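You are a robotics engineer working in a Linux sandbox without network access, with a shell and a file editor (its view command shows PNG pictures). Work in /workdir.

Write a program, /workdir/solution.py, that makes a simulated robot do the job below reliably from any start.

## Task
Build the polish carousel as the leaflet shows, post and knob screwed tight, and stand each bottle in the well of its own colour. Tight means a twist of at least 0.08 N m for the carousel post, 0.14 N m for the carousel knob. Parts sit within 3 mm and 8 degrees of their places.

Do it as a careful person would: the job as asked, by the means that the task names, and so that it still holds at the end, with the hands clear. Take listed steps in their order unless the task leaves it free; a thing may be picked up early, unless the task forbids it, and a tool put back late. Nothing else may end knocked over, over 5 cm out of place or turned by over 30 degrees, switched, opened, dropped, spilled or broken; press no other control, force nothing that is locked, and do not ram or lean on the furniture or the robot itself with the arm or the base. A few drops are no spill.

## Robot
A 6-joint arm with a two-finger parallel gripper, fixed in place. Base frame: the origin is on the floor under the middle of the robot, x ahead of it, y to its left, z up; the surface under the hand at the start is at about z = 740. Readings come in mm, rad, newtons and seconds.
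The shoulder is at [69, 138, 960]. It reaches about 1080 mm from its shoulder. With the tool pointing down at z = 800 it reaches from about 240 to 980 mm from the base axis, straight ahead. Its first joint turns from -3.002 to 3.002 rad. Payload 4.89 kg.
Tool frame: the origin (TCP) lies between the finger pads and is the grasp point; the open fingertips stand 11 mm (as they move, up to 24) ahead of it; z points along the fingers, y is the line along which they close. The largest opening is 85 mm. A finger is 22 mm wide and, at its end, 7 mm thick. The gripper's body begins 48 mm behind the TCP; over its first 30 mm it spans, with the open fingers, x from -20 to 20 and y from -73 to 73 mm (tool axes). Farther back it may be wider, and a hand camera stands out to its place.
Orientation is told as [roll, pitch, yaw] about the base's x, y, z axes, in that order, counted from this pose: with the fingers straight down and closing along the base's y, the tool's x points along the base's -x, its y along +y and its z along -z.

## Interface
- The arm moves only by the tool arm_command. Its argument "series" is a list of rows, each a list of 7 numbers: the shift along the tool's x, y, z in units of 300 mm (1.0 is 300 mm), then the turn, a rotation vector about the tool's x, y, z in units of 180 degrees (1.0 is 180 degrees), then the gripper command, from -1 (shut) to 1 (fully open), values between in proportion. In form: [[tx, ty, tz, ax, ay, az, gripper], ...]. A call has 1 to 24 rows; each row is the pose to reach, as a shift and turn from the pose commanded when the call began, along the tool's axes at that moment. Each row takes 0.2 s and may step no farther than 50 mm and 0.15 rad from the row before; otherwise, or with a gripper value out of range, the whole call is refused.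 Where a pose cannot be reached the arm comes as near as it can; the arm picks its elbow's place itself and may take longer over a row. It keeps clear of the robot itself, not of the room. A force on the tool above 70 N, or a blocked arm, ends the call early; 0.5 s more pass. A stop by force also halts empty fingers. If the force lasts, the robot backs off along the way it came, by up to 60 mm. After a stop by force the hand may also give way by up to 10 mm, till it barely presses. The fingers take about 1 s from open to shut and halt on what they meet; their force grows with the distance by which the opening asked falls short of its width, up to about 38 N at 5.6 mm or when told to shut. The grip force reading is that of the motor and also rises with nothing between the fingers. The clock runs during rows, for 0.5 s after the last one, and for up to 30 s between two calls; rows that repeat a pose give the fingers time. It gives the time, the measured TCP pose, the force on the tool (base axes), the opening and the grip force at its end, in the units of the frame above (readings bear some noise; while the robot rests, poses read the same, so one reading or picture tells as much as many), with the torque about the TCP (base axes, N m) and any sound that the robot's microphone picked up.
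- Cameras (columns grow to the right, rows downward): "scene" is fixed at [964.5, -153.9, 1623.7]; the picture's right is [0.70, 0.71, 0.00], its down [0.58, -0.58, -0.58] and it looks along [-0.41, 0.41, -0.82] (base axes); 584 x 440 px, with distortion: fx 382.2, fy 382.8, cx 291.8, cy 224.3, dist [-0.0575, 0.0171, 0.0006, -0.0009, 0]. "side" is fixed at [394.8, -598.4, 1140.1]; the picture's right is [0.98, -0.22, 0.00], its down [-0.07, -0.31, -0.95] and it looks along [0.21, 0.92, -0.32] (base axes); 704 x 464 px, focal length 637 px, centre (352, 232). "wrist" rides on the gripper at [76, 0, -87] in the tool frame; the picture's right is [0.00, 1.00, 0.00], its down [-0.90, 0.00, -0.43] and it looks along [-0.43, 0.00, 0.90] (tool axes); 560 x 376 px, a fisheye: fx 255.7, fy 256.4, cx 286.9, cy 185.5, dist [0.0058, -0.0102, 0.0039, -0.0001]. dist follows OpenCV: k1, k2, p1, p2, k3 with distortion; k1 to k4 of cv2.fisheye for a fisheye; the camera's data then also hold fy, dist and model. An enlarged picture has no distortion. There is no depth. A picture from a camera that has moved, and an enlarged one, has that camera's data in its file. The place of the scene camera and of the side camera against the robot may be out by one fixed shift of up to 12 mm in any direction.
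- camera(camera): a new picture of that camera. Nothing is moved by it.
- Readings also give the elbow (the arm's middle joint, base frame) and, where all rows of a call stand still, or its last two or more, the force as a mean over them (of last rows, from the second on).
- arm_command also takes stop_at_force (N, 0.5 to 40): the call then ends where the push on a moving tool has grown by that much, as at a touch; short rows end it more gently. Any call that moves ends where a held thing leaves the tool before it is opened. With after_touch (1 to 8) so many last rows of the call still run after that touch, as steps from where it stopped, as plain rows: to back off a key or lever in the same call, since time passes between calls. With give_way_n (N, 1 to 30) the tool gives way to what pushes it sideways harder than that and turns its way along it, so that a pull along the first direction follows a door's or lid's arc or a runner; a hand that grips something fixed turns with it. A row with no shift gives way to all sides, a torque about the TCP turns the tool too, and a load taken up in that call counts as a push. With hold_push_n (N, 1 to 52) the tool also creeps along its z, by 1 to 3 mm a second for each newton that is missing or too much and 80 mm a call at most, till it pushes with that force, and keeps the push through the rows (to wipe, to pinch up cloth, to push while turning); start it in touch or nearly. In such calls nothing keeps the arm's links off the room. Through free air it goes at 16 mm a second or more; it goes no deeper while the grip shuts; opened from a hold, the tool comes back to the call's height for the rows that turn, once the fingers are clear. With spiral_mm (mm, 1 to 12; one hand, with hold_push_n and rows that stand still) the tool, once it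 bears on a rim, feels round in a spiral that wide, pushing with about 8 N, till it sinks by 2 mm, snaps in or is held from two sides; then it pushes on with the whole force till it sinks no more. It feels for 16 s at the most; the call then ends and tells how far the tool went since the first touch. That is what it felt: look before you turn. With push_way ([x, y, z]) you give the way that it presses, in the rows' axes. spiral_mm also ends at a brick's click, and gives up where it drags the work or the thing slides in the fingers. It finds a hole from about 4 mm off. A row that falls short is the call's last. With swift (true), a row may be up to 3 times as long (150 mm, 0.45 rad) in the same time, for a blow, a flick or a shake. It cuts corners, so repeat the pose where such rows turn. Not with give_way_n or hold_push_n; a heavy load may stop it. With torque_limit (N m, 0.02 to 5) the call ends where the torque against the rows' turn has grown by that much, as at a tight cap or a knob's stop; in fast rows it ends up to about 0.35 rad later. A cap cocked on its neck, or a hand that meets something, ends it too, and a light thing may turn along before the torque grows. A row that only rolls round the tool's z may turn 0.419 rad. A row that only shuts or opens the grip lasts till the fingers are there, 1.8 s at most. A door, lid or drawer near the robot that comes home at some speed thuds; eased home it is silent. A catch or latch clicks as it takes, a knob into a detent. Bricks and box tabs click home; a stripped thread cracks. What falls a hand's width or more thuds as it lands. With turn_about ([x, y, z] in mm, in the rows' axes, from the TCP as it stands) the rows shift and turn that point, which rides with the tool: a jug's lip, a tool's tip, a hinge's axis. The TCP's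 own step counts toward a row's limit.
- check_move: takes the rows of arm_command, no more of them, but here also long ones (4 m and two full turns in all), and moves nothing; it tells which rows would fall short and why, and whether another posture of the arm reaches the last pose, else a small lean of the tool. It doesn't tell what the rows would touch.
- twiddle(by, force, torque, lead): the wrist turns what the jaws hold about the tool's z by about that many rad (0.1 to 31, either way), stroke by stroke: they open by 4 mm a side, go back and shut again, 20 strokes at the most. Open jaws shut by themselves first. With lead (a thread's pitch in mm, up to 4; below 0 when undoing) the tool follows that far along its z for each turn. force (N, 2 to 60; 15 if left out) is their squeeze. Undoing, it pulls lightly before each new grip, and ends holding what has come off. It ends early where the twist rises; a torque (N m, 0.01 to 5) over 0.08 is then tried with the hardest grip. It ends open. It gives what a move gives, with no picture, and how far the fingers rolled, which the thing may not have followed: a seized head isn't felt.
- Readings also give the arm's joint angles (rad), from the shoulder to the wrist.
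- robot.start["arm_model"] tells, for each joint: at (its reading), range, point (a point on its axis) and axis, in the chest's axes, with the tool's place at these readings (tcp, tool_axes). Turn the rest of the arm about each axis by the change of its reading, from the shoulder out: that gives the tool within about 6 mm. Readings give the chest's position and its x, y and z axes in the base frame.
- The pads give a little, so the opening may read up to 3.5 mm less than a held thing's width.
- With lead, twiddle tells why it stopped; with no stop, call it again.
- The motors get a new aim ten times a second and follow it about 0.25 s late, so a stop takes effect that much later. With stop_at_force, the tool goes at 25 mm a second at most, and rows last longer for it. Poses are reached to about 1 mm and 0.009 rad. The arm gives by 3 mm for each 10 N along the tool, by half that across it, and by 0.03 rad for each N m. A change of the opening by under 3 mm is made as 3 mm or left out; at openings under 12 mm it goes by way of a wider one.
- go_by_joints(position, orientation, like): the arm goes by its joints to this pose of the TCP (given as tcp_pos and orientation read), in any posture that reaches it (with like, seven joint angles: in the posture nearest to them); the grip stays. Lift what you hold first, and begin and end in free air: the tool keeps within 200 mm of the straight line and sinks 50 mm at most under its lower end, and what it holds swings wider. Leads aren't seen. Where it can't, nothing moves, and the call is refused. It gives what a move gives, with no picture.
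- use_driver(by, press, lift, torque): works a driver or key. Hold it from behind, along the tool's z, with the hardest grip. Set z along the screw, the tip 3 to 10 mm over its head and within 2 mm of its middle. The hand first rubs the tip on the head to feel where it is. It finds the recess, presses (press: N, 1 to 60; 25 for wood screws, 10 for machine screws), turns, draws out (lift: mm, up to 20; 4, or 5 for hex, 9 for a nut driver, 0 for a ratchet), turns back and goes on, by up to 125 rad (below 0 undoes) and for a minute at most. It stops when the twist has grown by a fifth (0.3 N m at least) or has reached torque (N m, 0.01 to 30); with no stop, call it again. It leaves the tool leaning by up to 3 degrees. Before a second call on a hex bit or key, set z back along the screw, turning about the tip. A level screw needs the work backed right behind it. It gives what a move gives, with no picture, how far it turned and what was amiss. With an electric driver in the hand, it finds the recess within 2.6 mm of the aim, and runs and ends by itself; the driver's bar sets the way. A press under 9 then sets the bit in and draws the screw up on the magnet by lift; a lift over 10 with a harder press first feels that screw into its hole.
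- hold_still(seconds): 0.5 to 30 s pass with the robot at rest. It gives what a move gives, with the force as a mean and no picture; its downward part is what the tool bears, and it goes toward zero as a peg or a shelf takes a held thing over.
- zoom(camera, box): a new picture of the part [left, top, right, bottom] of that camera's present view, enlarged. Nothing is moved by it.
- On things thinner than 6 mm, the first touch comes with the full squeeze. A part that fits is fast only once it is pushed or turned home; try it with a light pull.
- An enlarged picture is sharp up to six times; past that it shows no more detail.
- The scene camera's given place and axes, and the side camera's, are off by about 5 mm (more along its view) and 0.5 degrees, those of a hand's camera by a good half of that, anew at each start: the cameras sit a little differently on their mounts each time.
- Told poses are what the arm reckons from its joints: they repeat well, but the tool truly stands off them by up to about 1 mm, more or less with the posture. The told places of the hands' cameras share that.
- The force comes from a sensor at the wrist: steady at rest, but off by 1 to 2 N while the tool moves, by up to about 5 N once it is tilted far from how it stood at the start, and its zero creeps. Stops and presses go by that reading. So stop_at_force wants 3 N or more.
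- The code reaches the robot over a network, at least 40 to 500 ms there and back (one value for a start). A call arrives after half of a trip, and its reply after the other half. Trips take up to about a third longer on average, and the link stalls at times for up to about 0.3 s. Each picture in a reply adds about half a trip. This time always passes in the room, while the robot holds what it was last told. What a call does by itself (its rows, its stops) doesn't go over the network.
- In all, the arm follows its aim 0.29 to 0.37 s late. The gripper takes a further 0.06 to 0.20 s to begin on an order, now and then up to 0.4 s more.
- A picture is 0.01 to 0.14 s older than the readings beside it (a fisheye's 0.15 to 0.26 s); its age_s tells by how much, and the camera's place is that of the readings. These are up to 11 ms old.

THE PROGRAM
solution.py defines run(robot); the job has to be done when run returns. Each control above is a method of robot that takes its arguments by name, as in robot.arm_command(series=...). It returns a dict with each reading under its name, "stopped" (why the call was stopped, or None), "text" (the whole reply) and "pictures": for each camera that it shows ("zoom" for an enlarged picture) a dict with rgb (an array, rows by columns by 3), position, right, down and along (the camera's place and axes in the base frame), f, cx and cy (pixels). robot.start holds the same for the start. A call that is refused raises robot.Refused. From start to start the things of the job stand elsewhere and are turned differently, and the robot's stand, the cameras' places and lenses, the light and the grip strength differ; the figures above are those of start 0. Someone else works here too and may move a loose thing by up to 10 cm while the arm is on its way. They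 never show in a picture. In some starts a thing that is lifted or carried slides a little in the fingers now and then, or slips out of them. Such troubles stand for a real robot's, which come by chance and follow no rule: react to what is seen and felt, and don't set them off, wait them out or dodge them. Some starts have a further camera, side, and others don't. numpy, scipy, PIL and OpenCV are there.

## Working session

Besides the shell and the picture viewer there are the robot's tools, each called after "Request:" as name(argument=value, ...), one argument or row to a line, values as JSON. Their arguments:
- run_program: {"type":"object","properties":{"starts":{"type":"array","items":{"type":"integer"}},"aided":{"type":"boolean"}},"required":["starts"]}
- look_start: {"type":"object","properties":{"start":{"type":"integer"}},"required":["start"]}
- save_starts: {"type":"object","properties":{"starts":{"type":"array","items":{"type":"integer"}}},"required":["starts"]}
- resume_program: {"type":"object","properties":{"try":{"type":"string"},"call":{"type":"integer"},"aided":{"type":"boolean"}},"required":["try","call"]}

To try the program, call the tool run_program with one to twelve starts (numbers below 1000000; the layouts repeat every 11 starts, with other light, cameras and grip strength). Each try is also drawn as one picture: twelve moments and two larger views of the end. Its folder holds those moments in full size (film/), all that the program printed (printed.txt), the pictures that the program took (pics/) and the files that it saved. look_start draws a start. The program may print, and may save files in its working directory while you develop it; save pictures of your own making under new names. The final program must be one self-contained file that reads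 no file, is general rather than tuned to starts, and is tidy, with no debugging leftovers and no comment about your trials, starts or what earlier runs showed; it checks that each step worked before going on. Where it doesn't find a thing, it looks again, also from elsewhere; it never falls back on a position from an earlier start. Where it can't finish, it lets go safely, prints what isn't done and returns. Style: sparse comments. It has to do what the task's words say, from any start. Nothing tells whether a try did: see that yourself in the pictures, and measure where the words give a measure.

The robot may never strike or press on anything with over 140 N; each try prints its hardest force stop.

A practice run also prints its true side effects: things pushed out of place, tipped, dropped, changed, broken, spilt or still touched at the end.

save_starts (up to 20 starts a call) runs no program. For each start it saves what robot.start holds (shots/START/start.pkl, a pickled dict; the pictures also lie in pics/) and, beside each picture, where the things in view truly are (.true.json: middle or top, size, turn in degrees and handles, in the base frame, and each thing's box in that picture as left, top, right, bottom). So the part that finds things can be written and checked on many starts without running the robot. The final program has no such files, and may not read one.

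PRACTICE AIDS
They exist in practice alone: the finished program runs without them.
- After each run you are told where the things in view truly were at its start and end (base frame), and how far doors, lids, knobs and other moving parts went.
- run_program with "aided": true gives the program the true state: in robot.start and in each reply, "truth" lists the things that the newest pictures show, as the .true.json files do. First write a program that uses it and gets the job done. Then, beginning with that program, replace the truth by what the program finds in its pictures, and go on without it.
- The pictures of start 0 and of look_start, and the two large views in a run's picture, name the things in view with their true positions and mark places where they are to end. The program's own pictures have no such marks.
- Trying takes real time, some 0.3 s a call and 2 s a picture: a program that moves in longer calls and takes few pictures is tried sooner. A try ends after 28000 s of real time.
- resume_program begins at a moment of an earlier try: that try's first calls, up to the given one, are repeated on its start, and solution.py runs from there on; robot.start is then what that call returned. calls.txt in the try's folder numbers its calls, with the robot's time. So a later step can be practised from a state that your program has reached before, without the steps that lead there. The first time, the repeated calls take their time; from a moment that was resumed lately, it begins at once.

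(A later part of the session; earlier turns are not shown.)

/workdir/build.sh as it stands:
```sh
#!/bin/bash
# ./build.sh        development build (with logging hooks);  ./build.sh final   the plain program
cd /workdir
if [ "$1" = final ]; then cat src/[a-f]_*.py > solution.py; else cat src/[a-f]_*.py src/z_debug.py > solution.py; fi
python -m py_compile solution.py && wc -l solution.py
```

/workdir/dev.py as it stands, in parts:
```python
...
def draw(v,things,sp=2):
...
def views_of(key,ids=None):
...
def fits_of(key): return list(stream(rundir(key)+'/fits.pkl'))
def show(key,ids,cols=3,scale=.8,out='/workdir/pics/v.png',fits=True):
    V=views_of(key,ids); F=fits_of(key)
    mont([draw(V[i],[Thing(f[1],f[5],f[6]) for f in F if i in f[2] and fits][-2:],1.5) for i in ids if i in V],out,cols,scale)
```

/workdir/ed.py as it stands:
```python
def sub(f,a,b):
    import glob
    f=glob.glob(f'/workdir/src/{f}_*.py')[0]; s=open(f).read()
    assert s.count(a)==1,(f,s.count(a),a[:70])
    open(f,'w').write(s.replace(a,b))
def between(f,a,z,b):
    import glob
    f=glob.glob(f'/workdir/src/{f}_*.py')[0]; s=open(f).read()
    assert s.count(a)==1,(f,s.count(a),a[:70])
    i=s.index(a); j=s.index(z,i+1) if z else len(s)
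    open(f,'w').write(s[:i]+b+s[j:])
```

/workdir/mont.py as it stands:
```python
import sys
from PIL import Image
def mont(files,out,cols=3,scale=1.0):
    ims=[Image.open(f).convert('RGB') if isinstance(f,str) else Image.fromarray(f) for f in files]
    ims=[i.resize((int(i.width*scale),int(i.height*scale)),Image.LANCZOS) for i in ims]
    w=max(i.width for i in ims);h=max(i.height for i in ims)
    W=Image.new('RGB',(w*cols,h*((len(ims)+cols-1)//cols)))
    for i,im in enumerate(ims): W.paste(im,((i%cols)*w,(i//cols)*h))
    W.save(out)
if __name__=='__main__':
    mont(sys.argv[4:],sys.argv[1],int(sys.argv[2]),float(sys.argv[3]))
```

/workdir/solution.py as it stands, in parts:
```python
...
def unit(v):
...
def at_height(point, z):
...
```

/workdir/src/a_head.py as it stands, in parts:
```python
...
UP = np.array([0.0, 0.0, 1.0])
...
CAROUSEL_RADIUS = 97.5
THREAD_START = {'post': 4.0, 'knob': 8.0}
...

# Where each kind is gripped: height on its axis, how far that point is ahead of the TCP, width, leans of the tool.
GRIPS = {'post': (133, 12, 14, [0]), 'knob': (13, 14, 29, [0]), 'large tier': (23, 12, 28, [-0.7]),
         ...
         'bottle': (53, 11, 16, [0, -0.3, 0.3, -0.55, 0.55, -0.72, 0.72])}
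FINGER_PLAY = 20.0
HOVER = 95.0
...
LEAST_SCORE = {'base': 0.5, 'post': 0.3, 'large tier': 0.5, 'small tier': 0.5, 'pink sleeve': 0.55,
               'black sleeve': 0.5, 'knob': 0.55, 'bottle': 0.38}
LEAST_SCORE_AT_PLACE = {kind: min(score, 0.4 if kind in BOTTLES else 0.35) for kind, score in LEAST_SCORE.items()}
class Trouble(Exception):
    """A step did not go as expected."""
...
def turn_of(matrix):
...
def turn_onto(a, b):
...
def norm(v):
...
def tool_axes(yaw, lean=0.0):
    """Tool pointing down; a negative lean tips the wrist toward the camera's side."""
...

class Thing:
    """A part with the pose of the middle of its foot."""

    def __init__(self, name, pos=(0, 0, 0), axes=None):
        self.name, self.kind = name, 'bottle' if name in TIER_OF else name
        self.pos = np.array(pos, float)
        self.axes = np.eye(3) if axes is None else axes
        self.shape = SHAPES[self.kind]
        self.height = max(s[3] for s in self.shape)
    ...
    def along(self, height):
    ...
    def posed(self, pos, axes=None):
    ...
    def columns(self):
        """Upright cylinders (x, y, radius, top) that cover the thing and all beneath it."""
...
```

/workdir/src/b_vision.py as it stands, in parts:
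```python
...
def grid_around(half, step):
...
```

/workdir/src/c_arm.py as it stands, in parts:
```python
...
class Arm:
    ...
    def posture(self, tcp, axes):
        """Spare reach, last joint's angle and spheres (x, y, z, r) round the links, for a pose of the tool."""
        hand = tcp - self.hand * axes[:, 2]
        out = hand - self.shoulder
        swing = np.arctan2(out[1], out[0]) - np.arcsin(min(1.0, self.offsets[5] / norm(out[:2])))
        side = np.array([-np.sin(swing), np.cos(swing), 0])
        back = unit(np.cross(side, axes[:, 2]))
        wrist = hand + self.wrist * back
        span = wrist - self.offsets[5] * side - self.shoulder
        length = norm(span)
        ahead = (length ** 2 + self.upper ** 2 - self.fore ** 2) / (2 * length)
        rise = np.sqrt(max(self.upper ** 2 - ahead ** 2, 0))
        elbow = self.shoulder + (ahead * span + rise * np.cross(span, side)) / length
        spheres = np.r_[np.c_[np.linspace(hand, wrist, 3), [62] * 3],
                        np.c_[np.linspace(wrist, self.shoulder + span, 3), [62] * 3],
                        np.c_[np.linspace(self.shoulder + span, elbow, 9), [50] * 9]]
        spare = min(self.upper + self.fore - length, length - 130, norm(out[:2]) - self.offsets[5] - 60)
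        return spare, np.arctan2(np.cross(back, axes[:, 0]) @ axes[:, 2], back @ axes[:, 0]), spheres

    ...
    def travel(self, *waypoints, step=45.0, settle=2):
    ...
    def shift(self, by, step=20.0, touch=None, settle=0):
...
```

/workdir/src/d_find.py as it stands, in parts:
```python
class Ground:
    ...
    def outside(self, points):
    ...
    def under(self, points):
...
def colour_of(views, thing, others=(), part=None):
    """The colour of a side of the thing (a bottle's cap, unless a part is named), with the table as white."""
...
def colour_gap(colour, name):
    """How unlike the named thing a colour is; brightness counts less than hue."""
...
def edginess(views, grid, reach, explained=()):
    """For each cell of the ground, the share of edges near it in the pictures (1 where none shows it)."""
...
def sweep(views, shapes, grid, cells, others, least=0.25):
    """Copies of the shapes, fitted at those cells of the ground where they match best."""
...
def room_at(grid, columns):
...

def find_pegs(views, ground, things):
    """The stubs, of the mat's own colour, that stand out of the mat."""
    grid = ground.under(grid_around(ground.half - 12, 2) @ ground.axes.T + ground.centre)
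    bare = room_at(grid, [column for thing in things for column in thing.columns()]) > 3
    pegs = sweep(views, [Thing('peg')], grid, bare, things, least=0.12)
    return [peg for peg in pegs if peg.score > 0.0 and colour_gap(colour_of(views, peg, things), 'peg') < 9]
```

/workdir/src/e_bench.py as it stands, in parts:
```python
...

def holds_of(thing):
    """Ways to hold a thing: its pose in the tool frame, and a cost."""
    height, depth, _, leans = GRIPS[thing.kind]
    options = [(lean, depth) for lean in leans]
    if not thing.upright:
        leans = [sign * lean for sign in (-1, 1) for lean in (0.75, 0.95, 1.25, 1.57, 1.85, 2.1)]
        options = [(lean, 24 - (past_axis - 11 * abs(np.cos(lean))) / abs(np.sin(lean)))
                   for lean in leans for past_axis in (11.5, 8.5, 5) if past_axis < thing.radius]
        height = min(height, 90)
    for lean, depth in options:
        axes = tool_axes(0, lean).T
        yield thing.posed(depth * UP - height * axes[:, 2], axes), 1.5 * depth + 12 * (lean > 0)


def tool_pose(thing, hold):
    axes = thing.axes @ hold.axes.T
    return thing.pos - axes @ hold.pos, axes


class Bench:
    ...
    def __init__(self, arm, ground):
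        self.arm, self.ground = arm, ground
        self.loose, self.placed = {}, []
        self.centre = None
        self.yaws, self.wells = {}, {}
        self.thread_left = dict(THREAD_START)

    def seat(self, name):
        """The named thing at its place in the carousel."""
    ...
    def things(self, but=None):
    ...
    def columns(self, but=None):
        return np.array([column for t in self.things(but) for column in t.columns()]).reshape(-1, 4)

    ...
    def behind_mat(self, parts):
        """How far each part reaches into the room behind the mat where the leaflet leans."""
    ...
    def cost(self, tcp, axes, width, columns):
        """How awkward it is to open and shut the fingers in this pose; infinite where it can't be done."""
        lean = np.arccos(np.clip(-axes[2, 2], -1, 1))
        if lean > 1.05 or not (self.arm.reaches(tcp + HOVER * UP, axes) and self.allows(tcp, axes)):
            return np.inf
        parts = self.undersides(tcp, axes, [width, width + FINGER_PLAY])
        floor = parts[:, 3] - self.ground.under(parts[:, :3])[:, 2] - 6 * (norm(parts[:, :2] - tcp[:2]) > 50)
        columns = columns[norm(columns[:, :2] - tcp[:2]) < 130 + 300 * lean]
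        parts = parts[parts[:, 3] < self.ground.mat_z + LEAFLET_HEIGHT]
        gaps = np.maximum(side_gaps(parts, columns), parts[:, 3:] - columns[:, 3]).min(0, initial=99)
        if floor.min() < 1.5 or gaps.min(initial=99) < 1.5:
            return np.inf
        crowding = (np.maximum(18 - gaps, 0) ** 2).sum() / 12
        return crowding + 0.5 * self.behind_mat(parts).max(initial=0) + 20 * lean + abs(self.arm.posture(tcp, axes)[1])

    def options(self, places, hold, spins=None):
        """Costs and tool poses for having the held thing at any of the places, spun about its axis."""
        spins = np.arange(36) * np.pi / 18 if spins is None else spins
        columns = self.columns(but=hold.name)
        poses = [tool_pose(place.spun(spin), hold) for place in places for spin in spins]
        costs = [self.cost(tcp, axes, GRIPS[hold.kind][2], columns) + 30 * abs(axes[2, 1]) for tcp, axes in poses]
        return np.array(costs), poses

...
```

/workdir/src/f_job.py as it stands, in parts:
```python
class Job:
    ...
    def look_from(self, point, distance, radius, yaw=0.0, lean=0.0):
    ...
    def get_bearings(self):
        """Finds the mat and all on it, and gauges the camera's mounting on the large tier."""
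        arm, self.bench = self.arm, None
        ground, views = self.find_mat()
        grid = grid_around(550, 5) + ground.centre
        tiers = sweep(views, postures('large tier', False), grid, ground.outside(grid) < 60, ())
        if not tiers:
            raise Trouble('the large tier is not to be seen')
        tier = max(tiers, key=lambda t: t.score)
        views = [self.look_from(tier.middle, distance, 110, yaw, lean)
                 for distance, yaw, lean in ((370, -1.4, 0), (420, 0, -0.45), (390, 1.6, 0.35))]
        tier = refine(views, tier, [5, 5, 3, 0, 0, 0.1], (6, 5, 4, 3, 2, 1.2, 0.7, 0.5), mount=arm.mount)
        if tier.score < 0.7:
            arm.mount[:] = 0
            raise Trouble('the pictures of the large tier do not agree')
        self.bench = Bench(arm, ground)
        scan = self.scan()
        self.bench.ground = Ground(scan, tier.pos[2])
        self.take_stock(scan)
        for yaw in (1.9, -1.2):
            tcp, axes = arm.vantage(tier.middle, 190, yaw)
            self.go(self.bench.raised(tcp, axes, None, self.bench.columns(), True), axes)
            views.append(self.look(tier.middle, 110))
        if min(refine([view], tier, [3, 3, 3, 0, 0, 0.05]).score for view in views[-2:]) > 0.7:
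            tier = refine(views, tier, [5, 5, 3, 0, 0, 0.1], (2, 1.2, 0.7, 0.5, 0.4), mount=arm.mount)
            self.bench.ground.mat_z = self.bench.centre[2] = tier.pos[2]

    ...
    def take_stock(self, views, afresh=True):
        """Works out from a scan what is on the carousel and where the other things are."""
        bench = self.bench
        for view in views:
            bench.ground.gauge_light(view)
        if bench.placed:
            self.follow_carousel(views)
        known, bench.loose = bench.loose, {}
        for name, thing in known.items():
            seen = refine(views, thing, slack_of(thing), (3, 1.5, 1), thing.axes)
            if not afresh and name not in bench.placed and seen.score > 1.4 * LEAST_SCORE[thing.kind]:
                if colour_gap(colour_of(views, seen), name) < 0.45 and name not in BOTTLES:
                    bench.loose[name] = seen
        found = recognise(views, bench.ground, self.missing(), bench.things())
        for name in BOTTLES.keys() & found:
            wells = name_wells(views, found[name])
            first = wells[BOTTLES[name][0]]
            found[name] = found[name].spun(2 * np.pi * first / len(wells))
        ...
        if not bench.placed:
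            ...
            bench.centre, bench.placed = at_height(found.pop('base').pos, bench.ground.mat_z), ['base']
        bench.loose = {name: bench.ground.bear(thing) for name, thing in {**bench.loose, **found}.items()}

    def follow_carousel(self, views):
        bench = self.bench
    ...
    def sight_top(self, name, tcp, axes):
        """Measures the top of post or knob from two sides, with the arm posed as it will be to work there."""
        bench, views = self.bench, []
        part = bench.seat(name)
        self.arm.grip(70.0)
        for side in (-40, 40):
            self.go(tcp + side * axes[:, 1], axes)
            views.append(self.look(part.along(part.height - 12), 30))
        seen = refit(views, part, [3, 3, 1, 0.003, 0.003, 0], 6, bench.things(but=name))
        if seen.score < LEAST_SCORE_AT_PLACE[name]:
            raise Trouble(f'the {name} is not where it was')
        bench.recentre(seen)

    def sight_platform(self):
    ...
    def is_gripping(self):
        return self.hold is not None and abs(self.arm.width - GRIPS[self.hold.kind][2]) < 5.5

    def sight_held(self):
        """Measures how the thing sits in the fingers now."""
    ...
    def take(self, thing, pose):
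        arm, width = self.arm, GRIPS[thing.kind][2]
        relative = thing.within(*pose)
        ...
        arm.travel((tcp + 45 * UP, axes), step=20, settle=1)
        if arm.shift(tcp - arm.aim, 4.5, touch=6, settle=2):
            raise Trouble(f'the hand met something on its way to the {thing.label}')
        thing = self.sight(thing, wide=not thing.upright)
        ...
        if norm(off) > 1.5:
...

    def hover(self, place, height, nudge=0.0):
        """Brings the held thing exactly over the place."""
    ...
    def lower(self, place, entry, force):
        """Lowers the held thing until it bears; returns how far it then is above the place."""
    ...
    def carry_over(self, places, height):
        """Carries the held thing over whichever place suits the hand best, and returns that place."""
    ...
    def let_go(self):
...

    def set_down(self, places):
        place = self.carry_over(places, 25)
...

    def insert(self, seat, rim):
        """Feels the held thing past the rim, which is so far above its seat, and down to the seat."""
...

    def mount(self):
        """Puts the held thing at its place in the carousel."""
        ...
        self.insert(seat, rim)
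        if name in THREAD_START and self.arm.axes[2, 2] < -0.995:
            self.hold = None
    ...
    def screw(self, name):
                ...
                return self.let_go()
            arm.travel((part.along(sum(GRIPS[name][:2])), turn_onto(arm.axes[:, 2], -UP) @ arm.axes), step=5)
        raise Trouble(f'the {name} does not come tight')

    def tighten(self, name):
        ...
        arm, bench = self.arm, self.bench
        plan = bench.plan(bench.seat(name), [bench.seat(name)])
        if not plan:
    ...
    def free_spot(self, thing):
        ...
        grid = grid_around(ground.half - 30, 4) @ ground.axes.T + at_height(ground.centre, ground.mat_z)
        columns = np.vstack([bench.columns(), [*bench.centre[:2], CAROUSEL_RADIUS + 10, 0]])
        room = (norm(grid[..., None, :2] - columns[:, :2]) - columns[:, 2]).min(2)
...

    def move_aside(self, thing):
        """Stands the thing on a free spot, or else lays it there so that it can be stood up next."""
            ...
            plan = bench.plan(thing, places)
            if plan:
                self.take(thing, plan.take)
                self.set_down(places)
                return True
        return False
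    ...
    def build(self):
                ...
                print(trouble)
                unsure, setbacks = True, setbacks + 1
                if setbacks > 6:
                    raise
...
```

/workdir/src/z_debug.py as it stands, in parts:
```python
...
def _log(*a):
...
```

```bash
cd /workdir && python - <<'E'
from ed import *
between('d','def find_pegs',None,'''def find_pegs(views, ground, things):
    """Further stubs, of the mat's own colour, that stand out of the mat between the things."""
    grid = ground.under(grid_around(ground.half - 12, 2) @ ground.axes.T + ground.centre)
    bare = room_at(grid, [column for thing in things for column in thing.columns()]) > 3
    pegs = sweep(views, [Thing('peg')], grid, bare, things, least=0.15)
    return [p for p in pegs if p.score > LEAST_SCORE['peg'] and colour_gap(colour_of(views, p, things), 'peg') < 0.5]
''')
sub('a',"'knob': 0.55, 'bottle': 0.38}","'knob': 0.55, 'bottle': 0.38, 'peg': 0.4}")
between('a','# Where each kind is gripped','FINGER_PLAY','''# Where each kind is gripped: height on its axis, how far ahead of the TCP that point may be, width, leans of the tool.
Grip = namedtuple('Grip', 'height depths width leans')
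GRIPS = {'post': Grip(133, [12], 14, [0, -0.35, 0.35]),
         'knob': Grip(13, [14, 17], 29, [0, -0.35, 0.35]),
         'large tier': Grip(23, [12], 28, [-0.7]),
         'small tier': Grip(24, [17, 19], 28, [0, -0.2, 0.2]),
         'pink sleeve': Grip(38, [12], 24, [-0.6, 0.6, -0.7, 0]),
         'black sleeve': Grip(28, [10], 24, [0, -0.35, 0.35, -0.65]),
         'bottle': Grip(53, [11], 16, [0, -0.3, 0.3, -0.55, 0.55, -0.72, 0.72])}
''')
sub('c',"""        spare = min(self.upper + self.fore - length, length - 130, norm(out[:2]) - self.offsets[5] - 60)
""","""        from_stand = max(span[2] + 60, norm(span[:2]) - 260)
        from_body = min(length - 158, norm(out[:2]) - self.offsets[5] - 60, norm((tcp - self.shoulder)[:2]) - 225)
        spare = min(self.upper + self.fore - length, from_stand, from_body)
""")
between('e','def holds_of','def tool_pose','''def holds_of(thing):
    """Ways to hold a thing: its pose in the tool frame, and a cost."""
    grip = GRIPS[thing.kind]
    height, options = grip.height, product(grip.leans, grip.depths)
    if not thing.upright:
        leans = [sign * lean for sign in (-1, 1) for lean in (0.75, 0.95, 1.25, 1.57, 1.85, 2.1)]
        options = [(lean, 24 - (past_axis - 11 * abs(np.cos(lean))) / abs(np.sin(lean)))
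                   for lean in leans for past_axis in (11.5, 8.5, 5) if past_axis < thing.radius]
        height = min(height, 90)
    for lean, depth in options:
        axes = tool_axes(0, lean).T
        awkward = 12 * (lean > 0) + 200 * (lean != 0 and thing.kind in ('small tier', *THREAD_START))
        yield thing.posed(depth * UP - height * axes[:, 2], axes), awkward + (20 if thing.upright else 1.5) * depth


''')
sub('e',"        self.thread_left = dict(THREAD_START)\n","        self.thread_left = dict(THREAD_START)\n        self.pegs, self.bad_poses = [], []\n")
sub('e',"for t in self.things(but) for column","for t in self.things(but) + self.pegs for column")
sub('e',"""        return crowding + 0.5 * self.behind_mat(parts).max(initial=0) + 20 * lean + abs(self.arm.posture(tcp, axes)[1])
""","""        crowding += 0.5 * self.behind_mat(parts).max(initial=0)
        failures = sum(norm(tcp - p) < 40 and norm(turn_of(axes @ a.T)) < 0.4 for p, a in self.bad_poses)
        return crowding + 150 * failures + 20 * lean + abs(self.arm.posture(tcp, axes)[1])
""")
sub('e',"GRIPS[hold.kind][2]","GRIPS[hold.kind].width")
sub('f',"GRIPS[self.hold.kind][2]","GRIPS[self.hold.kind].width")
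sub('f',"GRIPS[thing.kind][2]","GRIPS[thing.kind].width")
sub('f',"            arm.travel((part.along(sum(GRIPS[name][:2])), turn_onto(arm.axes[:, 2], -UP) @ arm.axes), step=5)\n",
"""            tcp = part.along(GRIPS[name].height + GRIPS[name].depths[0])
            arm.travel((tcp, turn_onto(arm.axes[:, 2], -UP) @ arm.axes), step=5)
""")
between('f','        plan = bench.plan(bench.seat(name), [bench.seat(name)])','        if arm.shift(tcp - arm.aim, 4.5, touch=6, settle=2):\n            raise Trouble(f\'the hand met something on its way to the {name}','''        part = bench.seat(name)
        plan = bench.plan(part, [part])
        if not plan or not points_down(plan.take[1]):
            raise Trouble(f'the hand does not get at the {name}')
        tcp, axes = plan.take
        self.sight_top(name, tcp + 60 * UP, axes)
        tcp = tcp + bench.seat(name).pos - part.pos
        arm.opening = GRIPS[name].width + FINGER_PLAY
        self.go(tcp + 60 * UP, axes)
''')
sub('f',"self.arm.axes[2, 2] < -0.995","points_down(self.arm.axes)")
sub('a',"class Thing:","def points_down(axes):\n    return axes[2, 2] < -0.995\n\n\nclass Thing:")
sub('f',"            if plan:\n                if thing.kind not in","            if plan and (thing.kind != 'knob' or points_down(plan.put[1])):\n                if thing.kind not in")
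sub('f',"""{**bench.loose, **found}.items()}
""","""{**bench.loose, **found}.items()}
        bench.pegs += find_pegs(views, bench.ground, bench.things() + bench.pegs)
""")
sub('f',"""        self.take_stock(scan)
""","""        self.take_stock(scan)
        hollow = [t for t in self.bench.loose.values() if t.kind in ('post', 'pink sleeve', 'black sleeve')]
        self.bench.pegs += [Thing('peg', t.pos) for t in hollow if t.upright]  # each may hide one
""")
between('f','    def set_down','    def insert','''    def set_down(self, places, leeway=np.inf):
        place = self.carry_over(places, 25)
        self.sight_held()
        self.hover(place, 20)
        if self.lower(place, 10, 4) > leeway:
            self.bench.pegs.append(Thing('peg', self.bench.ground.under(place.middle)))
            raise Trouble(f'something is under the {place.label}')
        self.bench.loose[place.name] = place
        self.let_go()

''')
sub('f',"                self.set_down(places)\n","                self.set_down(places, leeway=7)\n")
between('f','        columns = np.vstack([bench.columns(), [*bench.centre','    def move_aside','''        views, flaws = [], 0.0
        for _ in range(5):
            room = room_at(grid, [*bench.columns(), (*bench.centre[:2], CAROUSEL_RADIUS + 10, 0)])
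            room = np.minimum(np.minimum(room, 20 - ground.outside(grid)), 70 if thing.upright else 130)
            stretch = np.maximum(abs(norm(grid[..., :2]) - 600) - 120, 0)
            merit = room - 0.02 * norm(grid - thing.pos) - 0.3 * stretch - flaws
            best = np.unravel_index(merit.argmax(), merit.shape)
            if views and edginess(views, grid, 20)[best] < 0.08:
                return grid[best]
            views.append(self.look_from(grid[best], 300, 130))
            edges = edginess(views, grid, 20)
            flaws = 500 * edges * (edges < 0.99)
        raise Trouble('there is no bare spot on the mat')

''')
sub('f',"""                unsure, setbacks = True, setbacks + 1
""","""                bench.bad_poses.append((self.arm.tcp, self.arm.axes))
                unsure, setbacks = True, setbacks + 1
""")
E
./build.sh; grep -n "GRIPS" src/*.py | grep "\]\[" ; for s in 34 37 38 39 40 41; do grep -E "took|held v|lowered" runs/018_start$s/log.txt | sed -E 's/^\[[^]]*\] +//; s/ hold .*//; s/ w .*//; s/ xy.*//; s/  +/ /g; s/\[ /[/g; s/held v //; s/width //; s/slid //; s/tipped //' | awk '/^took/{printf "\n"} {printf "%s | ", $0}' | grep -E "lowered.*lowered|lowered -?[3-9]|[0-9] 0\.[0-3][0-9]? \[" | sed "s/^/$s /"; done | cut -c1-330
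```

```text
1494 solution.py
src/z_debug.py:48:    b, h = _S['before'], s.held(); g = GRIPS[h.kind][0]
37 took post 14.1 | 22 0.73 [0.3 0.2 0.5] [-0.001 0. -0. ] | lowered 5.7 | 24 0.78 [0.2 0.1 0.4] [-0.001 -0. -0. ] | lowered -0.5 | 
40 took post 13.6 | 22 0.76 [-0.1 0. 0.2] [0.001 -0.002 -0. ] | lowered 5.8 | 24 0.72 [-0. 0.1 0.2] [0.001 -0.001 -0. ] | lowered -0.1 | 
```

```bash
cd /workdir && cat > src/y_drop.txt <<'E'

_LIMIT = 14
_take = Job.take; _dropped = set(); _DROP = {'post': 1, 'large tier': .3, 'pink sleeve': .7, 'small tier': .3, 'black sleeve': .7, 'knob': 1}
def _take_drop(self, thing, pose):
    _take(self, thing, pose); arm = self.arm
    rng = np.random.default_rng(int(abs(arm.mount[0]) * 1e4) + len(_dropped))
    if thing.name in _DROP and thing.name not in _dropped:
        _dropped.add(thing.name)
        if rng.random() > _DROP[thing.name]: return
        arm.shift(rng.uniform(50, 100) * UP, 45); arm.opening = arm.width + 12
        way = unit(at_height(self.bench.centre - arm.tcp, 0))
        _log('TEST DROP', thing.name)
        try: arm.shift(way * rng.uniform(10, 40) + 40 * UP, 12)
        except Trouble: pass
        raise Trouble('test drop ' + thing.name)
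Job.take = _take_drop
E
./build.sh; cat src/y_drop.txt >> solution.py
```

```text
1494 solution.py
```

Request:
run_program(
  starts=[42,43,46,47,49],
)

```text
start 42: the program ran to its end; ended at 812 s after 289 calls; force stops 0; side effects: none; picture: runs/021_start42/film.png
truly, at the start (base frame, mm): red lacquer middle [587.0, 443.0, 780.0], turned -74.0 degrees; orange lacquer middle [711.0, 478.0, 780.0], turned 109.0 degrees; yellow lacquer middle [465.0, 545.0, 780.0], turned -174.0 degrees; green lacquer middle [642.0, 561.0, 780.0], turned 89.0 degrees; teal lacquer middle [562.0, 647.0, 780.0], turned -38.0 degrees; blue lacquer middle [621.0, 700.0, 774.0], turned -97.0 degrees; purple lacquer middle [487.0, 480.0, 780.0], turned 153.0 degrees; pink lacquer middle [413.0, 713.0, 774.0], turned 44.0 degrees; large tier middle [612.0, 28.0, 761.0], turned -90.0 degrees; white lacquer middle [537.0, 715.0, 774.0], turned -74.0 degrees; beige lacquer middle [552.0, 390.0, 780.0], turned 11.0 degrees; brown lacquer middle [398.0, 358.0, 780.0], turned -22.0 degrees; grey lacquer middle [660.0, 611.0, 780.0], turned -157.0 degrees; black lacquer middle [644.0, 398.0, 780.0], turned -88.0 degrees; small tier middle [418.0, -9.0, 761.0], turned 101.0 degrees; pink sleeve middle [444.0, 240.0, 772.0], turned -179.0 degrees
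truly, at the end (base frame, mm): red lacquer middle [587.0, 443.0, 780.0], turned -74.0 degrees; orange lacquer middle [711.0, 478.0, 780.0], turned 109.0 degrees; yellow lacquer middle [465.0, 545.0, 780.0], turned -174.0 degrees; green lacquer middle [642.0, 561.0, 780.0], turned 89.0 degrees; teal lacquer middle [562.0, 647.0, 780.0], turned -38.0 degrees; blue lacquer middle [621.0, 700.0, 774.0], turned -97.0 degrees; purple lacquer middle [487.0, 480.0, 780.0], turned 153.0 degrees; pink lacquer middle [413.0, 713.0, 774.0], turned 44.0 degrees; large tier middle [612.0, 28.0, 761.0], turned -90.0 degrees; white lacquer middle [537.0, 715.0, 774.0], turned -74.0 degrees; beige lacquer middle [552.0, 390.0, 780.0], turned 11.0 degrees; brown lacquer middle [398.0, 358.0, 780.0], turned -22.0 degrees; grey lacquer middle [660.0, 611.0, 780.0], turned -157.0 degrees; black lacquer middle [644.0, 398.0, 780.0], turned -88.0 degrees; small tier middle [418.0, -9.0, 761.0], turned 101.0 degrees; pink sleeve middle [444.0, 240.0, 772.0], turned -179.0 degrees
139: test drop post
237: the hand met something on its way to the post
337: the hand met something on its way to the post
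429: the post is not where it was
522: the post is not where it was
614: the post is not where it was
711: the post is not where it was
801: the post is not where it was
801: stopped: the post is not where it was; not done: post, large tier, red bottle, orange bottle, yellow bottle, green bottle, teal bottle, blue bottle, p

start 43: the program ran to its end; ended at 1033 s after 432 calls; force stops 0; side effects: carousel collar on the floor; picture: runs/021_start43/film.png
truly, at the start (base frame, mm): red lacquer middle [717.0, 484.0, 780.0], turned -5.0 degrees; orange lacquer middle [794.0, 537.0, 780.0], turned 20.0 degrees; yellow lacquer middle [565.0, 629.0, 780.0], turned 37.0 degrees; green lacquer middle [589.0, 750.0, 774.0], turned 133.0 degrees; teal lacquer middle [756.0, 685.0, 780.0], turned 160.0 degrees; blue lacquer middle [733.0, 757.0, 774.0], turned 9.0 degrees; purple lacquer middle [484.0, 461.0, 780.0], turned -158.0 degrees; pink lacquer middle [687.0, 622.0, 780.0], turned 170.0 degrees; large tier middle [712.0, 78.0, 761.0], turned -90.0 degrees; white lacquer middle [788.0, 615.0, 780.0], turned 19.0 degrees; beige lacquer middle [653.0, 471.0, 780.0], turned -70.0 degrees; brown lacquer middle [554.0, 542.0, 780.0], turned -151.0 degrees; grey lacquer middle [501.0, 699.0, 780.0], turned -136.0 degrees; black lacquer middle [775.0, 477.0, 780.0], turned -67.0 degrees; small tier middle [519.0, 62.0, 761.0], turned -151.0 degrees; pink sleeve middle [533.0, 490.0, 772.0], turned -147.0 degrees
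truly, at the end (base frame, mm): red lacquer middle [717.0, 484.0, 780.0], turned -5.0 degrees; orange lacquer middle [794.0, 537.0, 780.0], turned 20.0 degrees; yellow lacquer middle [565.0, 629.0, 780.0], turned 37.0 degrees; green lacquer middle [589.0, 750.0, 774.0], turned 133.0 degrees; teal lacquer middle [756.0, 685.0, 780.0], turned 160.0 degrees; blue lacquer middle [733.0, 757.0, 774.0], turned 9.0 degrees; purple lacquer middle [484.0, 461.0, 780.0], turned -158.0 degrees; pink lacquer middle [687.0, 622.0, 780.0], turned 170.0 degrees; large tier middle [712.0, 78.0, 761.0], turned -90.0 degrees; white lacquer middle [788.0, 615.0, 780.0], turned 19.0 degrees; beige lacquer middle [653.0, 471.0, 780.0], turned -70.0 degrees; brown lacquer middle [554.0, 542.0, 780.0], turned -151.0 degrees; grey lacquer middle [501.0, 699.0, 780.0], turned -136.0 degrees; black lacquer middle [775.0, 477.0, 780.0], turned -67.0 degrees; small tier middle [519.0, 62.0, 761.0], turned -151.0 degrees; pink sleeve middle [533.0, 490.0, 772.0], turned -147.0 degrees
122: test drop post
209: the post is not where it was
299: the post is not where it was
447: the post does not go into its place
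565: the post is not to be seen at its place
721: the post is not where it was
878: the post is not where it was
1024: the hand does not get at the post
1024: stopped: the hand does not get at the post; not done: post, large tier, red bottle, orange bottle, yellow bottle, green bottle, teal bottle, blue bott

start 46: the program ran to its end; ended at 1830 s after 655 calls; force stops 0; side effects: none; picture: runs/021_start46/film.png
truly, at the start (base frame, mm): red lacquer middle [547.0, 377.0, 780.0], turned -115.0 degrees; orange lacquer middle [687.0, 580.0, 774.0], turned -160.0 degrees; yellow lacquer middle [442.0, 654.0, 774.0], turned 14.0 degrees; green lacquer middle [521.0, 683.0, 774.0], turned -152.0 degrees; teal lacquer middle [598.0, 647.0, 774.0], turned -76.0 degrees; blue lacquer middle [387.0, 646.0, 774.0], turned -120.0 degrees; purple lacquer middle [335.0, 369.0, 780.0], turned 68.0 degrees; pink lacquer middle [553.0, 517.0, 780.0], turned -50.0 degrees; large tier middle [562.0, -22.0, 761.0], turned -90.0 degrees; white lacquer middle [600.0, 572.0, 780.0], turned 3.0 degrees; beige lacquer middle [438.0, 346.0, 780.0], turned -122.0 degrees; brown lacquer middle [377.0, 441.0, 780.0], turned -70.0 degrees; grey lacquer middle [392.0, 529.0, 780.0], turned 174.0 degrees; black lacquer middle [601.0, 382.0, 780.0], turned -157.0 degrees; small tier middle [363.0, -67.0, 761.0], turned 167.0 degrees; pink sleeve middle [456.0, 161.0, 772.0], turned 167.0 degrees
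truly, at the end (base frame, mm): red lacquer middle [488.0, 241.0, 807.0], turned -125.0 degrees; orange lacquer middle [510.0, 187.0, 807.0], turned -80.0 degrees; yellow lacquer middle [564.0, 161.0, 807.0], turned -77.0 degrees; green lacquer middle [620.0, 183.0, 807.0], turned 148.0 degrees; teal lacquer middle [644.0, 239.0, 807.0], turned -85.0 degrees; blue lacquer middle [622.0, 294.0, 807.0], turned -160.0 degrees; purple lacquer middle [567.0, 318.0, 807.0], turned 68.0 degrees; pink lacquer middle [512.0, 297.0, 807.0], turned -81.0 degrees; large tier middle [565.0, 240.0, 783.0], turned -91.0 degrees; white lacquer middle [526.0, 242.0, 889.0], turned -37.0 degrees; beige lacquer middle [552.0, 203.0, 889.0], turned -82.0 degrees; brown lacquer middle [597.0, 216.0, 889.0], turned -130.0 degrees; grey lacquer middle [598.0, 263.0, 889.0], turned -16.0 degrees; black lacquer middle [553.0, 279.0, 889.0], turned -66.0 degrees; small tier middle [565.0, 240.0, 865.0], turned -91.0 degrees; pink sleeve middle [565.0, 240.0, 824.0], turned -133.0 degrees
140: test drop post
238: the post is not where it was
338: the post is not where it was
915: test drop pink sleeve
1169: test drop black sleeve
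1330: test drop knob
1817: the carousel is built, post and knob are tight, and all bottles stand in their wells

start 47: the program ran to its end; ended at 1867 s after 740 calls; force stops 0; side effects: none; picture: runs/021_start47/film.png
truly, at the start (base frame, mm): red lacquer middle [534.0, 492.0, 780.0], turned -132.0 degrees; orange lacquer middle [621.0, 504.0, 780.0], turned 156.0 degrees; yellow lacquer middle [532.0, 773.0, 774.0], turned 110.0 degrees; green lacquer middle [467.0, 665.0, 780.0], turned -82.0 degrees; teal lacquer middle [442.0, 794.0, 774.0], turned -24.0 degrees; blue lacquer middle [639.0, 756.0, 774.0], turned -145.0 degrees; purple lacquer middle [453.0, 543.0, 780.0], turned -16.0 degrees; pink lacquer middle [390.0, 623.0, 780.0], turned 18.0 degrees; large tier middle [562.0, 78.0, 761.0], turned -90.0 degrees; white lacquer middle [350.0, 778.0, 774.0], turned 134.0 degrees; beige lacquer middle [457.0, 413.0, 780.0], turned 131.0 degrees; brown lacquer middle [547.0, 543.0, 780.0], turned -91.0 degrees; grey lacquer middle [562.0, 683.0, 780.0], turned -39.0 degrees; black lacquer middle [612.0, 445.0, 780.0], turned -40.0 degrees; small tier middle [367.0, 52.0, 761.0], turned -109.0 degrees; pink sleeve middle [452.0, 270.0, 772.0], turned -77.0 degrees
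truly, at the end (base frame, mm): red lacquer middle [488.0, 344.0, 807.0], turned -132.0 degrees; orange lacquer middle [507.0, 288.0, 807.0], turned -155.0 degrees; yellow lacquer middle [560.0, 286.0, 792.0], turned 177.0 degrees; green lacquer middle [618.0, 284.0, 807.0], turned -133.0 degrees; teal lacquer middle [644.0, 337.0, 807.0], turned -33.0 degrees; blue lacquer middle [622.0, 394.0, 807.0], turned 105.0 degrees; purple lacquer middle [569.0, 419.0, 807.0], turned -16.0 degrees; pink lacquer middle [513.0, 398.0, 807.0], turned -23.0 degrees; large tier middle [565.0, 340.0, 783.0], turned -92.0 degrees; white lacquer middle [350.0, 778.0, 774.0], turned 134.0 degrees; beige lacquer middle [457.0, 413.0, 780.0], turned 131.0 degrees; brown lacquer middle [547.0, 543.0, 780.0], turned -91.0 degrees; grey lacquer middle [562.0, 683.0, 780.0], turned -39.0 degrees; black lacquer middle [437.0, 191.0, 780.0], turned -40.0 degrees; small tier middle [367.0, 52.0, 761.0], turned -109.0 degrees; pink sleeve middle [452.0, 270.0, 772.0], turned -77.0 degrees
131: test drop post
346: test drop knob
517: stopped in row 6: the held thing left the tool; the commanded pose is now the measured one
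854: the yellow bottle is not to be seen at its place
1031: the yellow bottle is not to be seen
1144: the yellow bottle is not to be seen
1282: the yellow bottle is not to be seen
1422: the yellow bottle is not to be seen
1562: the yellow bottle is not to be seen
1692: the yellow bottle is not to be seen
1837: the yellow bottle is not to be seen
1837: stopped: the yellow bottle is not to be seen; not done: yellow bottle, pink sleeve, small tier, black sleeve, knob, white bottle, beige bottle, brown

start 49: the program ran to its end; ended at 1503 s after 641 calls; force stops 0; side effects: none; picture: runs/021_start49/film.png
truly, at the start (base frame, mm): red lacquer middle [497.0, 477.0, 780.0], turned -115.0 degrees; orange lacquer middle [575.0, 543.0, 780.0], turned -78.0 degrees; yellow lacquer middle [486.0, 609.0, 780.0], turned 6.0 degrees; green lacquer middle [327.0, 647.0, 780.0], turned 40.0 degrees; teal lacquer middle [363.0, 756.0, 774.0], turned -66.0 degrees; blue lacquer middle [373.0, 699.0, 780.0], turned 108.0 degrees; purple lacquer middle [419.0, 543.0, 780.0], turned -93.0 degrees; pink lacquer middle [440.0, 753.0, 774.0], turned 179.0 degrees; large tier middle [512.0, 78.0, 761.0], turned -90.0 degrees; white lacquer middle [574.0, 775.0, 774.0], turned -34.0 degrees; beige lacquer middle [388.0, 495.0, 780.0], turned 25.0 degrees; brown lacquer middle [497.0, 543.0, 780.0], turned -91.0 degrees; grey lacquer middle [516.0, 682.0, 780.0], turned 115.0 degrees; black lacquer middle [566.0, 479.0, 780.0], turned -81.0 degrees; small tier middle [314.0, 60.0, 761.0], turned 58.0 degrees; pink sleeve middle [330.0, 358.0, 772.0], turned 26.0 degrees
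truly, at the end (base frame, mm): red lacquer middle [438.0, 341.0, 807.0], turned -136.0 degrees; orange lacquer middle [460.0, 286.0, 807.0], turned -39.0 degrees; yellow lacquer middle [514.0, 263.0, 807.0], turned -84.0 degrees; green lacquer middle [570.0, 284.0, 807.0], turned -10.0 degrees; teal lacquer middle [594.0, 339.0, 807.0], turned -96.0 degrees; blue lacquer middle [570.0, 394.0, 807.0], turned 55.0 degrees; purple lacquer middle [517.0, 418.0, 807.0], turned -93.0 degrees; pink lacquer middle [461.0, 396.0, 807.0], turned 139.0 degrees; large tier middle [515.0, 340.0, 783.0], turned -91.0 degrees; white lacquer middle [476.0, 340.0, 889.0], turned -84.0 degrees; beige lacquer middle [503.0, 303.0, 889.0], turned 55.0 degrees; brown lacquer middle [548.0, 317.0, 889.0], turned -151.0 degrees; grey lacquer middle [548.0, 364.0, 889.0], turned 107.0 degrees; black lacquer middle [504.0, 379.0, 889.0], turned 170.0 degrees; small tier middle [515.0, 340.0, 865.0], turned -90.0 degrees; pink sleeve middle [515.0, 340.0, 824.0], turned 36.0 degrees
123: test drop post
519: stopped in row 4: the held thing left the tool; the commanded pose is now the measured one
682: test drop pink sleeve
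768: test drop knob
981: test drop small tier
1493: the carousel is built, post and knob are tight, and all bottles stand in their wells
```

```bash
cd /workdir && grep -B14 -m1 "yellow bottle is not" runs/021_start47/log.txt | cut -c16-150
```

```text
   held v 115 0.61 slid [0.3 0.1 0.4] tipped [-0.001  0.     0.   ] w 17.2 Fz -0.1
   fit sight_platform large tier v [116] 0.78 pos [565.4 339.8 765.9] moved [-0.1  0.5 -0.4] yaw 177.5
   hover off [-0.  -0.1 19.8] [-0.003  0.001 -0.   ]
   lowered 0.4 xy [-0.4  0.4] F [0.  0.2 2. ] stopped in row 17: the force o
   fit is_seated blue v [117] 0.77 pos [622.1 393.  770.5] moved [-0.7  0.7  0.2] axis [ 0.002 -0.006]
 PLAN yellow (237.0, 'lean 0.30 yaw 0.87', 'lean 0.30 yaw 0.35')
   fit sight yellow v [118] 0.71 pos [531.1 771.2 738.4] moved [-0.6 -0.3  0. ]
   fit sight yellow v [119] 0.73 pos [532.1 772.2 737.8] moved [ 1.   1.1 -0.6]
 took yellow width 17.2 hold [14.9 -0.1 61.9] [-0.296  0.003 -0.955]
   held v 120 0.33 slid [ 2.   0.  -0.7] tipped [-0.     0.322  0.   ] w 16.8 Fz -0.4
   fit sight_platform large tier v [121] 0.73 pos [565.3 340.7 766.5] moved [-0.1  0.9  0.2] yaw 177.6
   hover off [ 0.5 -0.2 20.5] [-0.003 -0.001 -0.   ]
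   lowered -6.1 xy [0.6 0.4] F [ 0.   0.3 -0.3] 
   fit is_seated yellow v [122] 0.18 pos [562.7 262.4 770.4] moved [ 0.7 -0.5  0.1] axis [-0.022  0.007]
 PRINT the yellow bottle is not to be seen at its place
```

```bash
cd /workdir && cat > t10.py <<'E'
from dev import *
key='021_start47'; V=views_of(key,[118,119,120]); F={f[2][0]:f for f in fits_of(key) if len(f[2])==1}
mont([draw(V[118],[Thing('yellow',*F[118][5:7])],1.5)[180:380,180:380].repeat(3,0).repeat(3,1)[:560,:560],draw(V[119],[Thing('yellow',*F[119][5:7])],1.5),draw(V[120],[Thing('yellow',*F[120][3:5])],1.5)],'pics/v.png',3,.75)
E
python t10.py
```

```text
(no output)
```

View /workdir/pics/v.png

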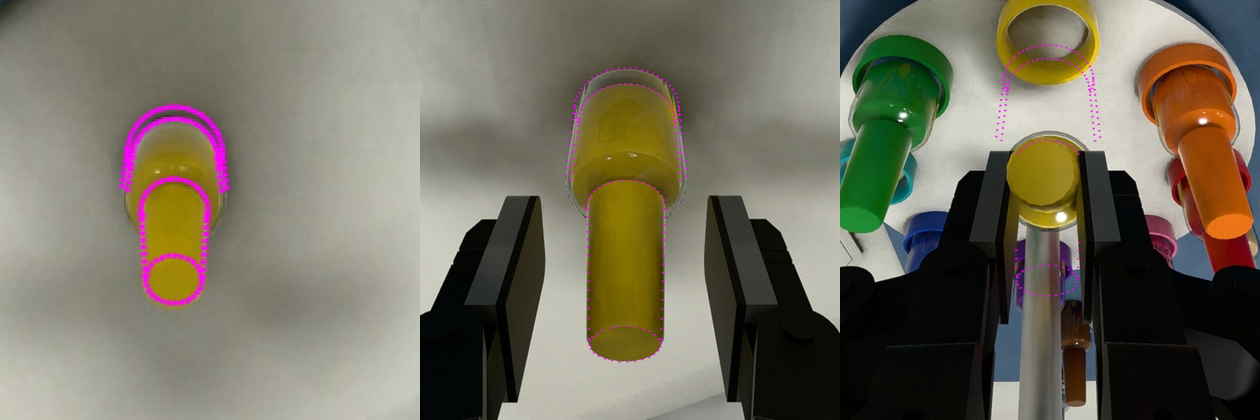

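```bash
cd /workdir && for s in 42 43; do sed -n '/TEST DROP/,$p' runs/021_start$s/log.txt | grep -v "follow_car\|is_seated\|STOPPED" | sed -E 's/STOCK (v [0-9]+).*(post \[[^;]*LYING|post \[[^;]*).*/STOCK \1 \2/' | cut -c16-140 | head -$((s==42?16:34)); echo; done
```

```text
 TEST DROP post
 PRINT test drop post
 STOCK v 23 post [ 769. -202.  746.] 0.39 LYING
 PLAN post None
 spot for post [462. 123. 745.]
 PLAN post None
 PLAN post (316.7, 'lean 0.50 yaw -2.05', 'lean 0.53 yaw 1.83')
   fit sight post v [36] 0.3 pos [ 824.7 -110.1  747.9] moved [17.9 18.1 -0.6] axis [-0.449 -0.893]
 PRINT the hand met something on its way to the post
 STOCK v 37 post [ 774. -202.  746.] 0.33 LYING
 PLAN post None
 spot for post [462. 123. 745.]
 PLAN post None
 PLAN post (330.1, 'lean 0.48 yaw 1.05', 'lean 0.53 yaw -0.98')
   fit sight post v [50] 0.3 pos [ 812.7 -129.2  749.8] moved [-2.4  0.6  0.1] axis [-0.479 -0.877]
 PRINT the hand met something on its way to the post

 TEST DROP post
 PRINT test drop post
 STOCK v 22 post [ 875. -159.  745.] 0.42 LYING
 PLAN post None
 spot for post [577. 188. 744.]
 PLAN post None
 PLAN post (322.6, 'lean 0.53 yaw -2.05', 'lean 0.53 yaw -1.25')
   fit sight post v [35] 0.17 pos [916.4 -70.1 745.8] moved [ 3.5 14.7 -0. ] axis [-0.474 -0.88 ]
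 PRINT the post is not where it was
 STOCK v 36 post [ 875. -159.  745.] 0.43 LYING
 PLAN post None
 spot for post [577. 188. 744.]
 PLAN post None
 PLAN post (322.2, 'lean 0.52 yaw -2.05', 'lean 0.53 yaw -1.25')
   fit sight post v [49] 0.19 pos [918.1 -66.8 746.5] moved [ 4.5 17.8 -0.1] axis [-0.474 -0.88 ]
 PRINT the post is not where it was
 STOCK v 50 post [562. 352. 753.] 0.43 LYING
 PLAN post (278.0, 'lean 0.60 yaw 0.70', 'lean 0.95 yaw 0.35')
   fit sight post v [62] 0.59 pos [503.1 302.5 749.8] moved [ 5.2  4.2 -1.3] axis [0.773 0.634]
   fit sight post v [63] 0.58 pos [503.  303.  750.4] moved [-0.1  0.6 -0.5] axis [0.778 0.628]
 took post width 14.0 hold [73.1  0.7 78.4] [-0.811 -0.009 -0.585]
   held v 64 0.64 slid [ 1.1 -0.   0.8] tipped [ 0. -0. -0.] w 14.0 Fz 0.1
   fit sight_platform base v [65] 0.79 pos [715.2 340.1 744.6] moved [ 0.4 -0.6  0.2]
   hover off [ 0.2  0.3 14.9] [ 0.    -0.002 -0.   ]
   lowered 4.7 xy [0.5 0.6] F [-0.4 -1.4  0.8] stopped in row 9: the force on
   held v 66 0.73 slid [ 0.8 -0.1 -1.2] tipped [ 0. -0. -0.] w 14.0 Fz -0.1
   hover off [ 0.  -0.4 13.9] [ 0.001 -0.002 -0.   ]
   lowered 5.7 xy [ 0.8 -0.4] F [ 0.3 -1.7  0.6] stopped in row 8: the force on
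   held v 67 0.7 slid [ 1.2 -0.1  0.9] tipped [ 0. -0. -0.] w 14.0 Fz -0.7
   hover off [ 1.4 -0.4 13.9] [-0.003 -0.003 -0.   ]
   lowered 4.5 xy [ 1.3 -0.2] F [ 0.3 -0.6  1.3] stopped in row 10: the force o
   held v 68 0.75 slid [ 1.1 -0.1  0.8] tipped [ 0. -0. -0.] w 14.0 Fz -0.9
   hover off [-1.7 -0.4 14.1] [-0.003 -0.003 -0.   ]
   lowered 4.7 xy [-1.7 -0.3] F [ 0.4 -1.   0.4] stopped in row 9: the force on
```

```bash
cd /workdir && sed -n '/TEST DROP/,$p' runs/021_start43/log.txt | grep -v "follow_car\|STOPPED\|held v\|hover\|PLAN post None\|spot for" | sed -E 's/STOCK (v [0-9]+).*(post \[[^;]*LYING|post \[[^;]*).*/STOCK \1 \2/; s/stopped in.*//' | cut -c16-120 | sed -n 20,42p;  for s in 46 47 49; do sed -n '/TEST DROP post/,/twiddle/p' runs/021_start$s/log.txt | grep -E "lowered|STOCK|is_seated|sight post" | sed -E 's/STOCK (v [0-9]+).*(post \[[^;]*LYING|post \[[^;]*).*/STOCK \1 \2/; s/stopped in.*//; s/MISS.*//' | cut -c16-120; done; python -c "
from dev import *
a=views_of('021_start43',[35,62,64]); b=views_of('021_start42',[36]); F=fits_of('021_start43'); G=fits_of('021_start42')
d=lambda v,F: draw(v,[Thing(f[1],f[5],f[6]) for f in F if f[2]==[v.id]],2)
mont([d(a[35],F),d(b[36],G),d(a[62],F),d(a[64],F)],'pics/v.png',2,.9)"
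```

```text
   lowered 4.7 xy [-1.7 -0.3] F [ 0.4 -1.   0.4] 
   lowered 4.2 xy [0.6 1.1] F [ 0.3 -1.4  0.4] 
   lowered 5.8 xy [-0.5 -1.1] F [ 0.5 -1.3  0.8] 
   lowered 4.4 xy [-0.4  1.5] F [ 0.5 -1.   0.9] 
   lowered 5.6 xy [ 1.2 -1.5] F [ 0.4 -1.4  1.5] 
 PRINT the post does not go into its place
 STOCK v 74 placed ['base'] centre [714.9 340.  744.4] large tier [712.  78. 759.] 0.86; small tier [519.
   fit sight_platform base v [87] 0.81 pos [714.9 339.7 744.7] moved [-0.  -0.4  0.3]
   lowered 4.5 xy [0.1 0.2] F [-0.3 -1.9  0.7] 
   lowered 4.6 xy [0.6 0.7] F [-0.4 -1.8  0.6] 
   lowered 4.2 xy [ 1.9 -0.4] F [-0.3 -1.4 -0.4] 
   lowered 4.5 xy [-1.5 -0.3] F [-0.6 -2.3  1.5] 
   lowered 3.1 xy [0.8 1.6] F [-0.5 -1.4  0.9] 
   lowered 3.0 xy [ 0.2 -1.5] F [ 0.  -2.3  1.2] 
   fit is_seated post v [93] 0.17 pos [714.6 338.4 770.4] moved [-0.3 -1.3 -0. ] axis [0.005 0.022]
 PRINT the post is not to be seen at its place
   SOUND arm_command thud, thud
 STOCK v 94 post [ 907. -175.  748.] 0.41 LYING
 STOCK v 106 post [ 876. -156.  746.] 0.46 LYING
 PLAN post (323.1, 'lean 0.52 yaw -2.05', 'lean 0.53 yaw -1.25')
   fit sight post v [119] 0.13 pos [916.4 -70.  746. ] moved [ 1.5 11.9 -0.5] axis [-0.457 -0.889]
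 PRINT the post is not where it was
 STOCK v 120 post [ 876. -156.  746.] 0.44 LYING
 STOCK v 22 post [ 716. -256.  746.] 0.43 LYING
   fit sight post v [35] 0.24 pos [ 741.7 -185.6  748. ] moved [-14.   -3.4   0.2] axis [-0.478 -0.878]
 STOCK v 36 post [ 719. -255.  746.] 0.41 LYING
   fit sight post v [49] 0.17 pos [ 752.6 -178.8  747.1] moved [ 0.6 -0.6  0.1] axis [-0.409 -0.912]
 STOCK v 50 post [380. 155. 829.] 0.36 
   fit sight post v [62] 0.53 pos [379.3 154.7 745.1] moved [-0.7 -0.4  0. ]
   fit sight post v [63] 0.72 pos [379.2 155.  744.8] moved [-0.1  0.3 -0.3]
   lowered 5.9 xy [ 0.7 -0.2] F [ 0.1 -0.9  0.2] 
   lowered -0.0 xy [-1.5 -0. ] F [-2.  -0.7  0.8] 
 STOCK v 22 post [380. 255. 828.] 0.59 
   fit sight post v [34] 0.6 pos [380.  254.8 744.3] moved [-0.3 -0.1  0. ]
   fit sight post v [35] 0.7 pos [379.9 255.  744.1] moved [-0.1  0.2 -0.2]
   lowered 1.3 xy [-1.7 -0.1] F [-3.5  1.1 -0.3] 
 STOCK v 22 post [331. 256. 828.] 0.61 
   fit sight post v [34] 0.6 pos [330.6 255.8 744.6] moved [-0. -0.  0.]
   fit sight post v [35] 0.71 pos [330.5 255.7 744.4] moved [-0.2 -0.  -0.2]
   lowered -0.4 xy [-0.7 -0.1] F [-1.1  2.3  0.9] 
```

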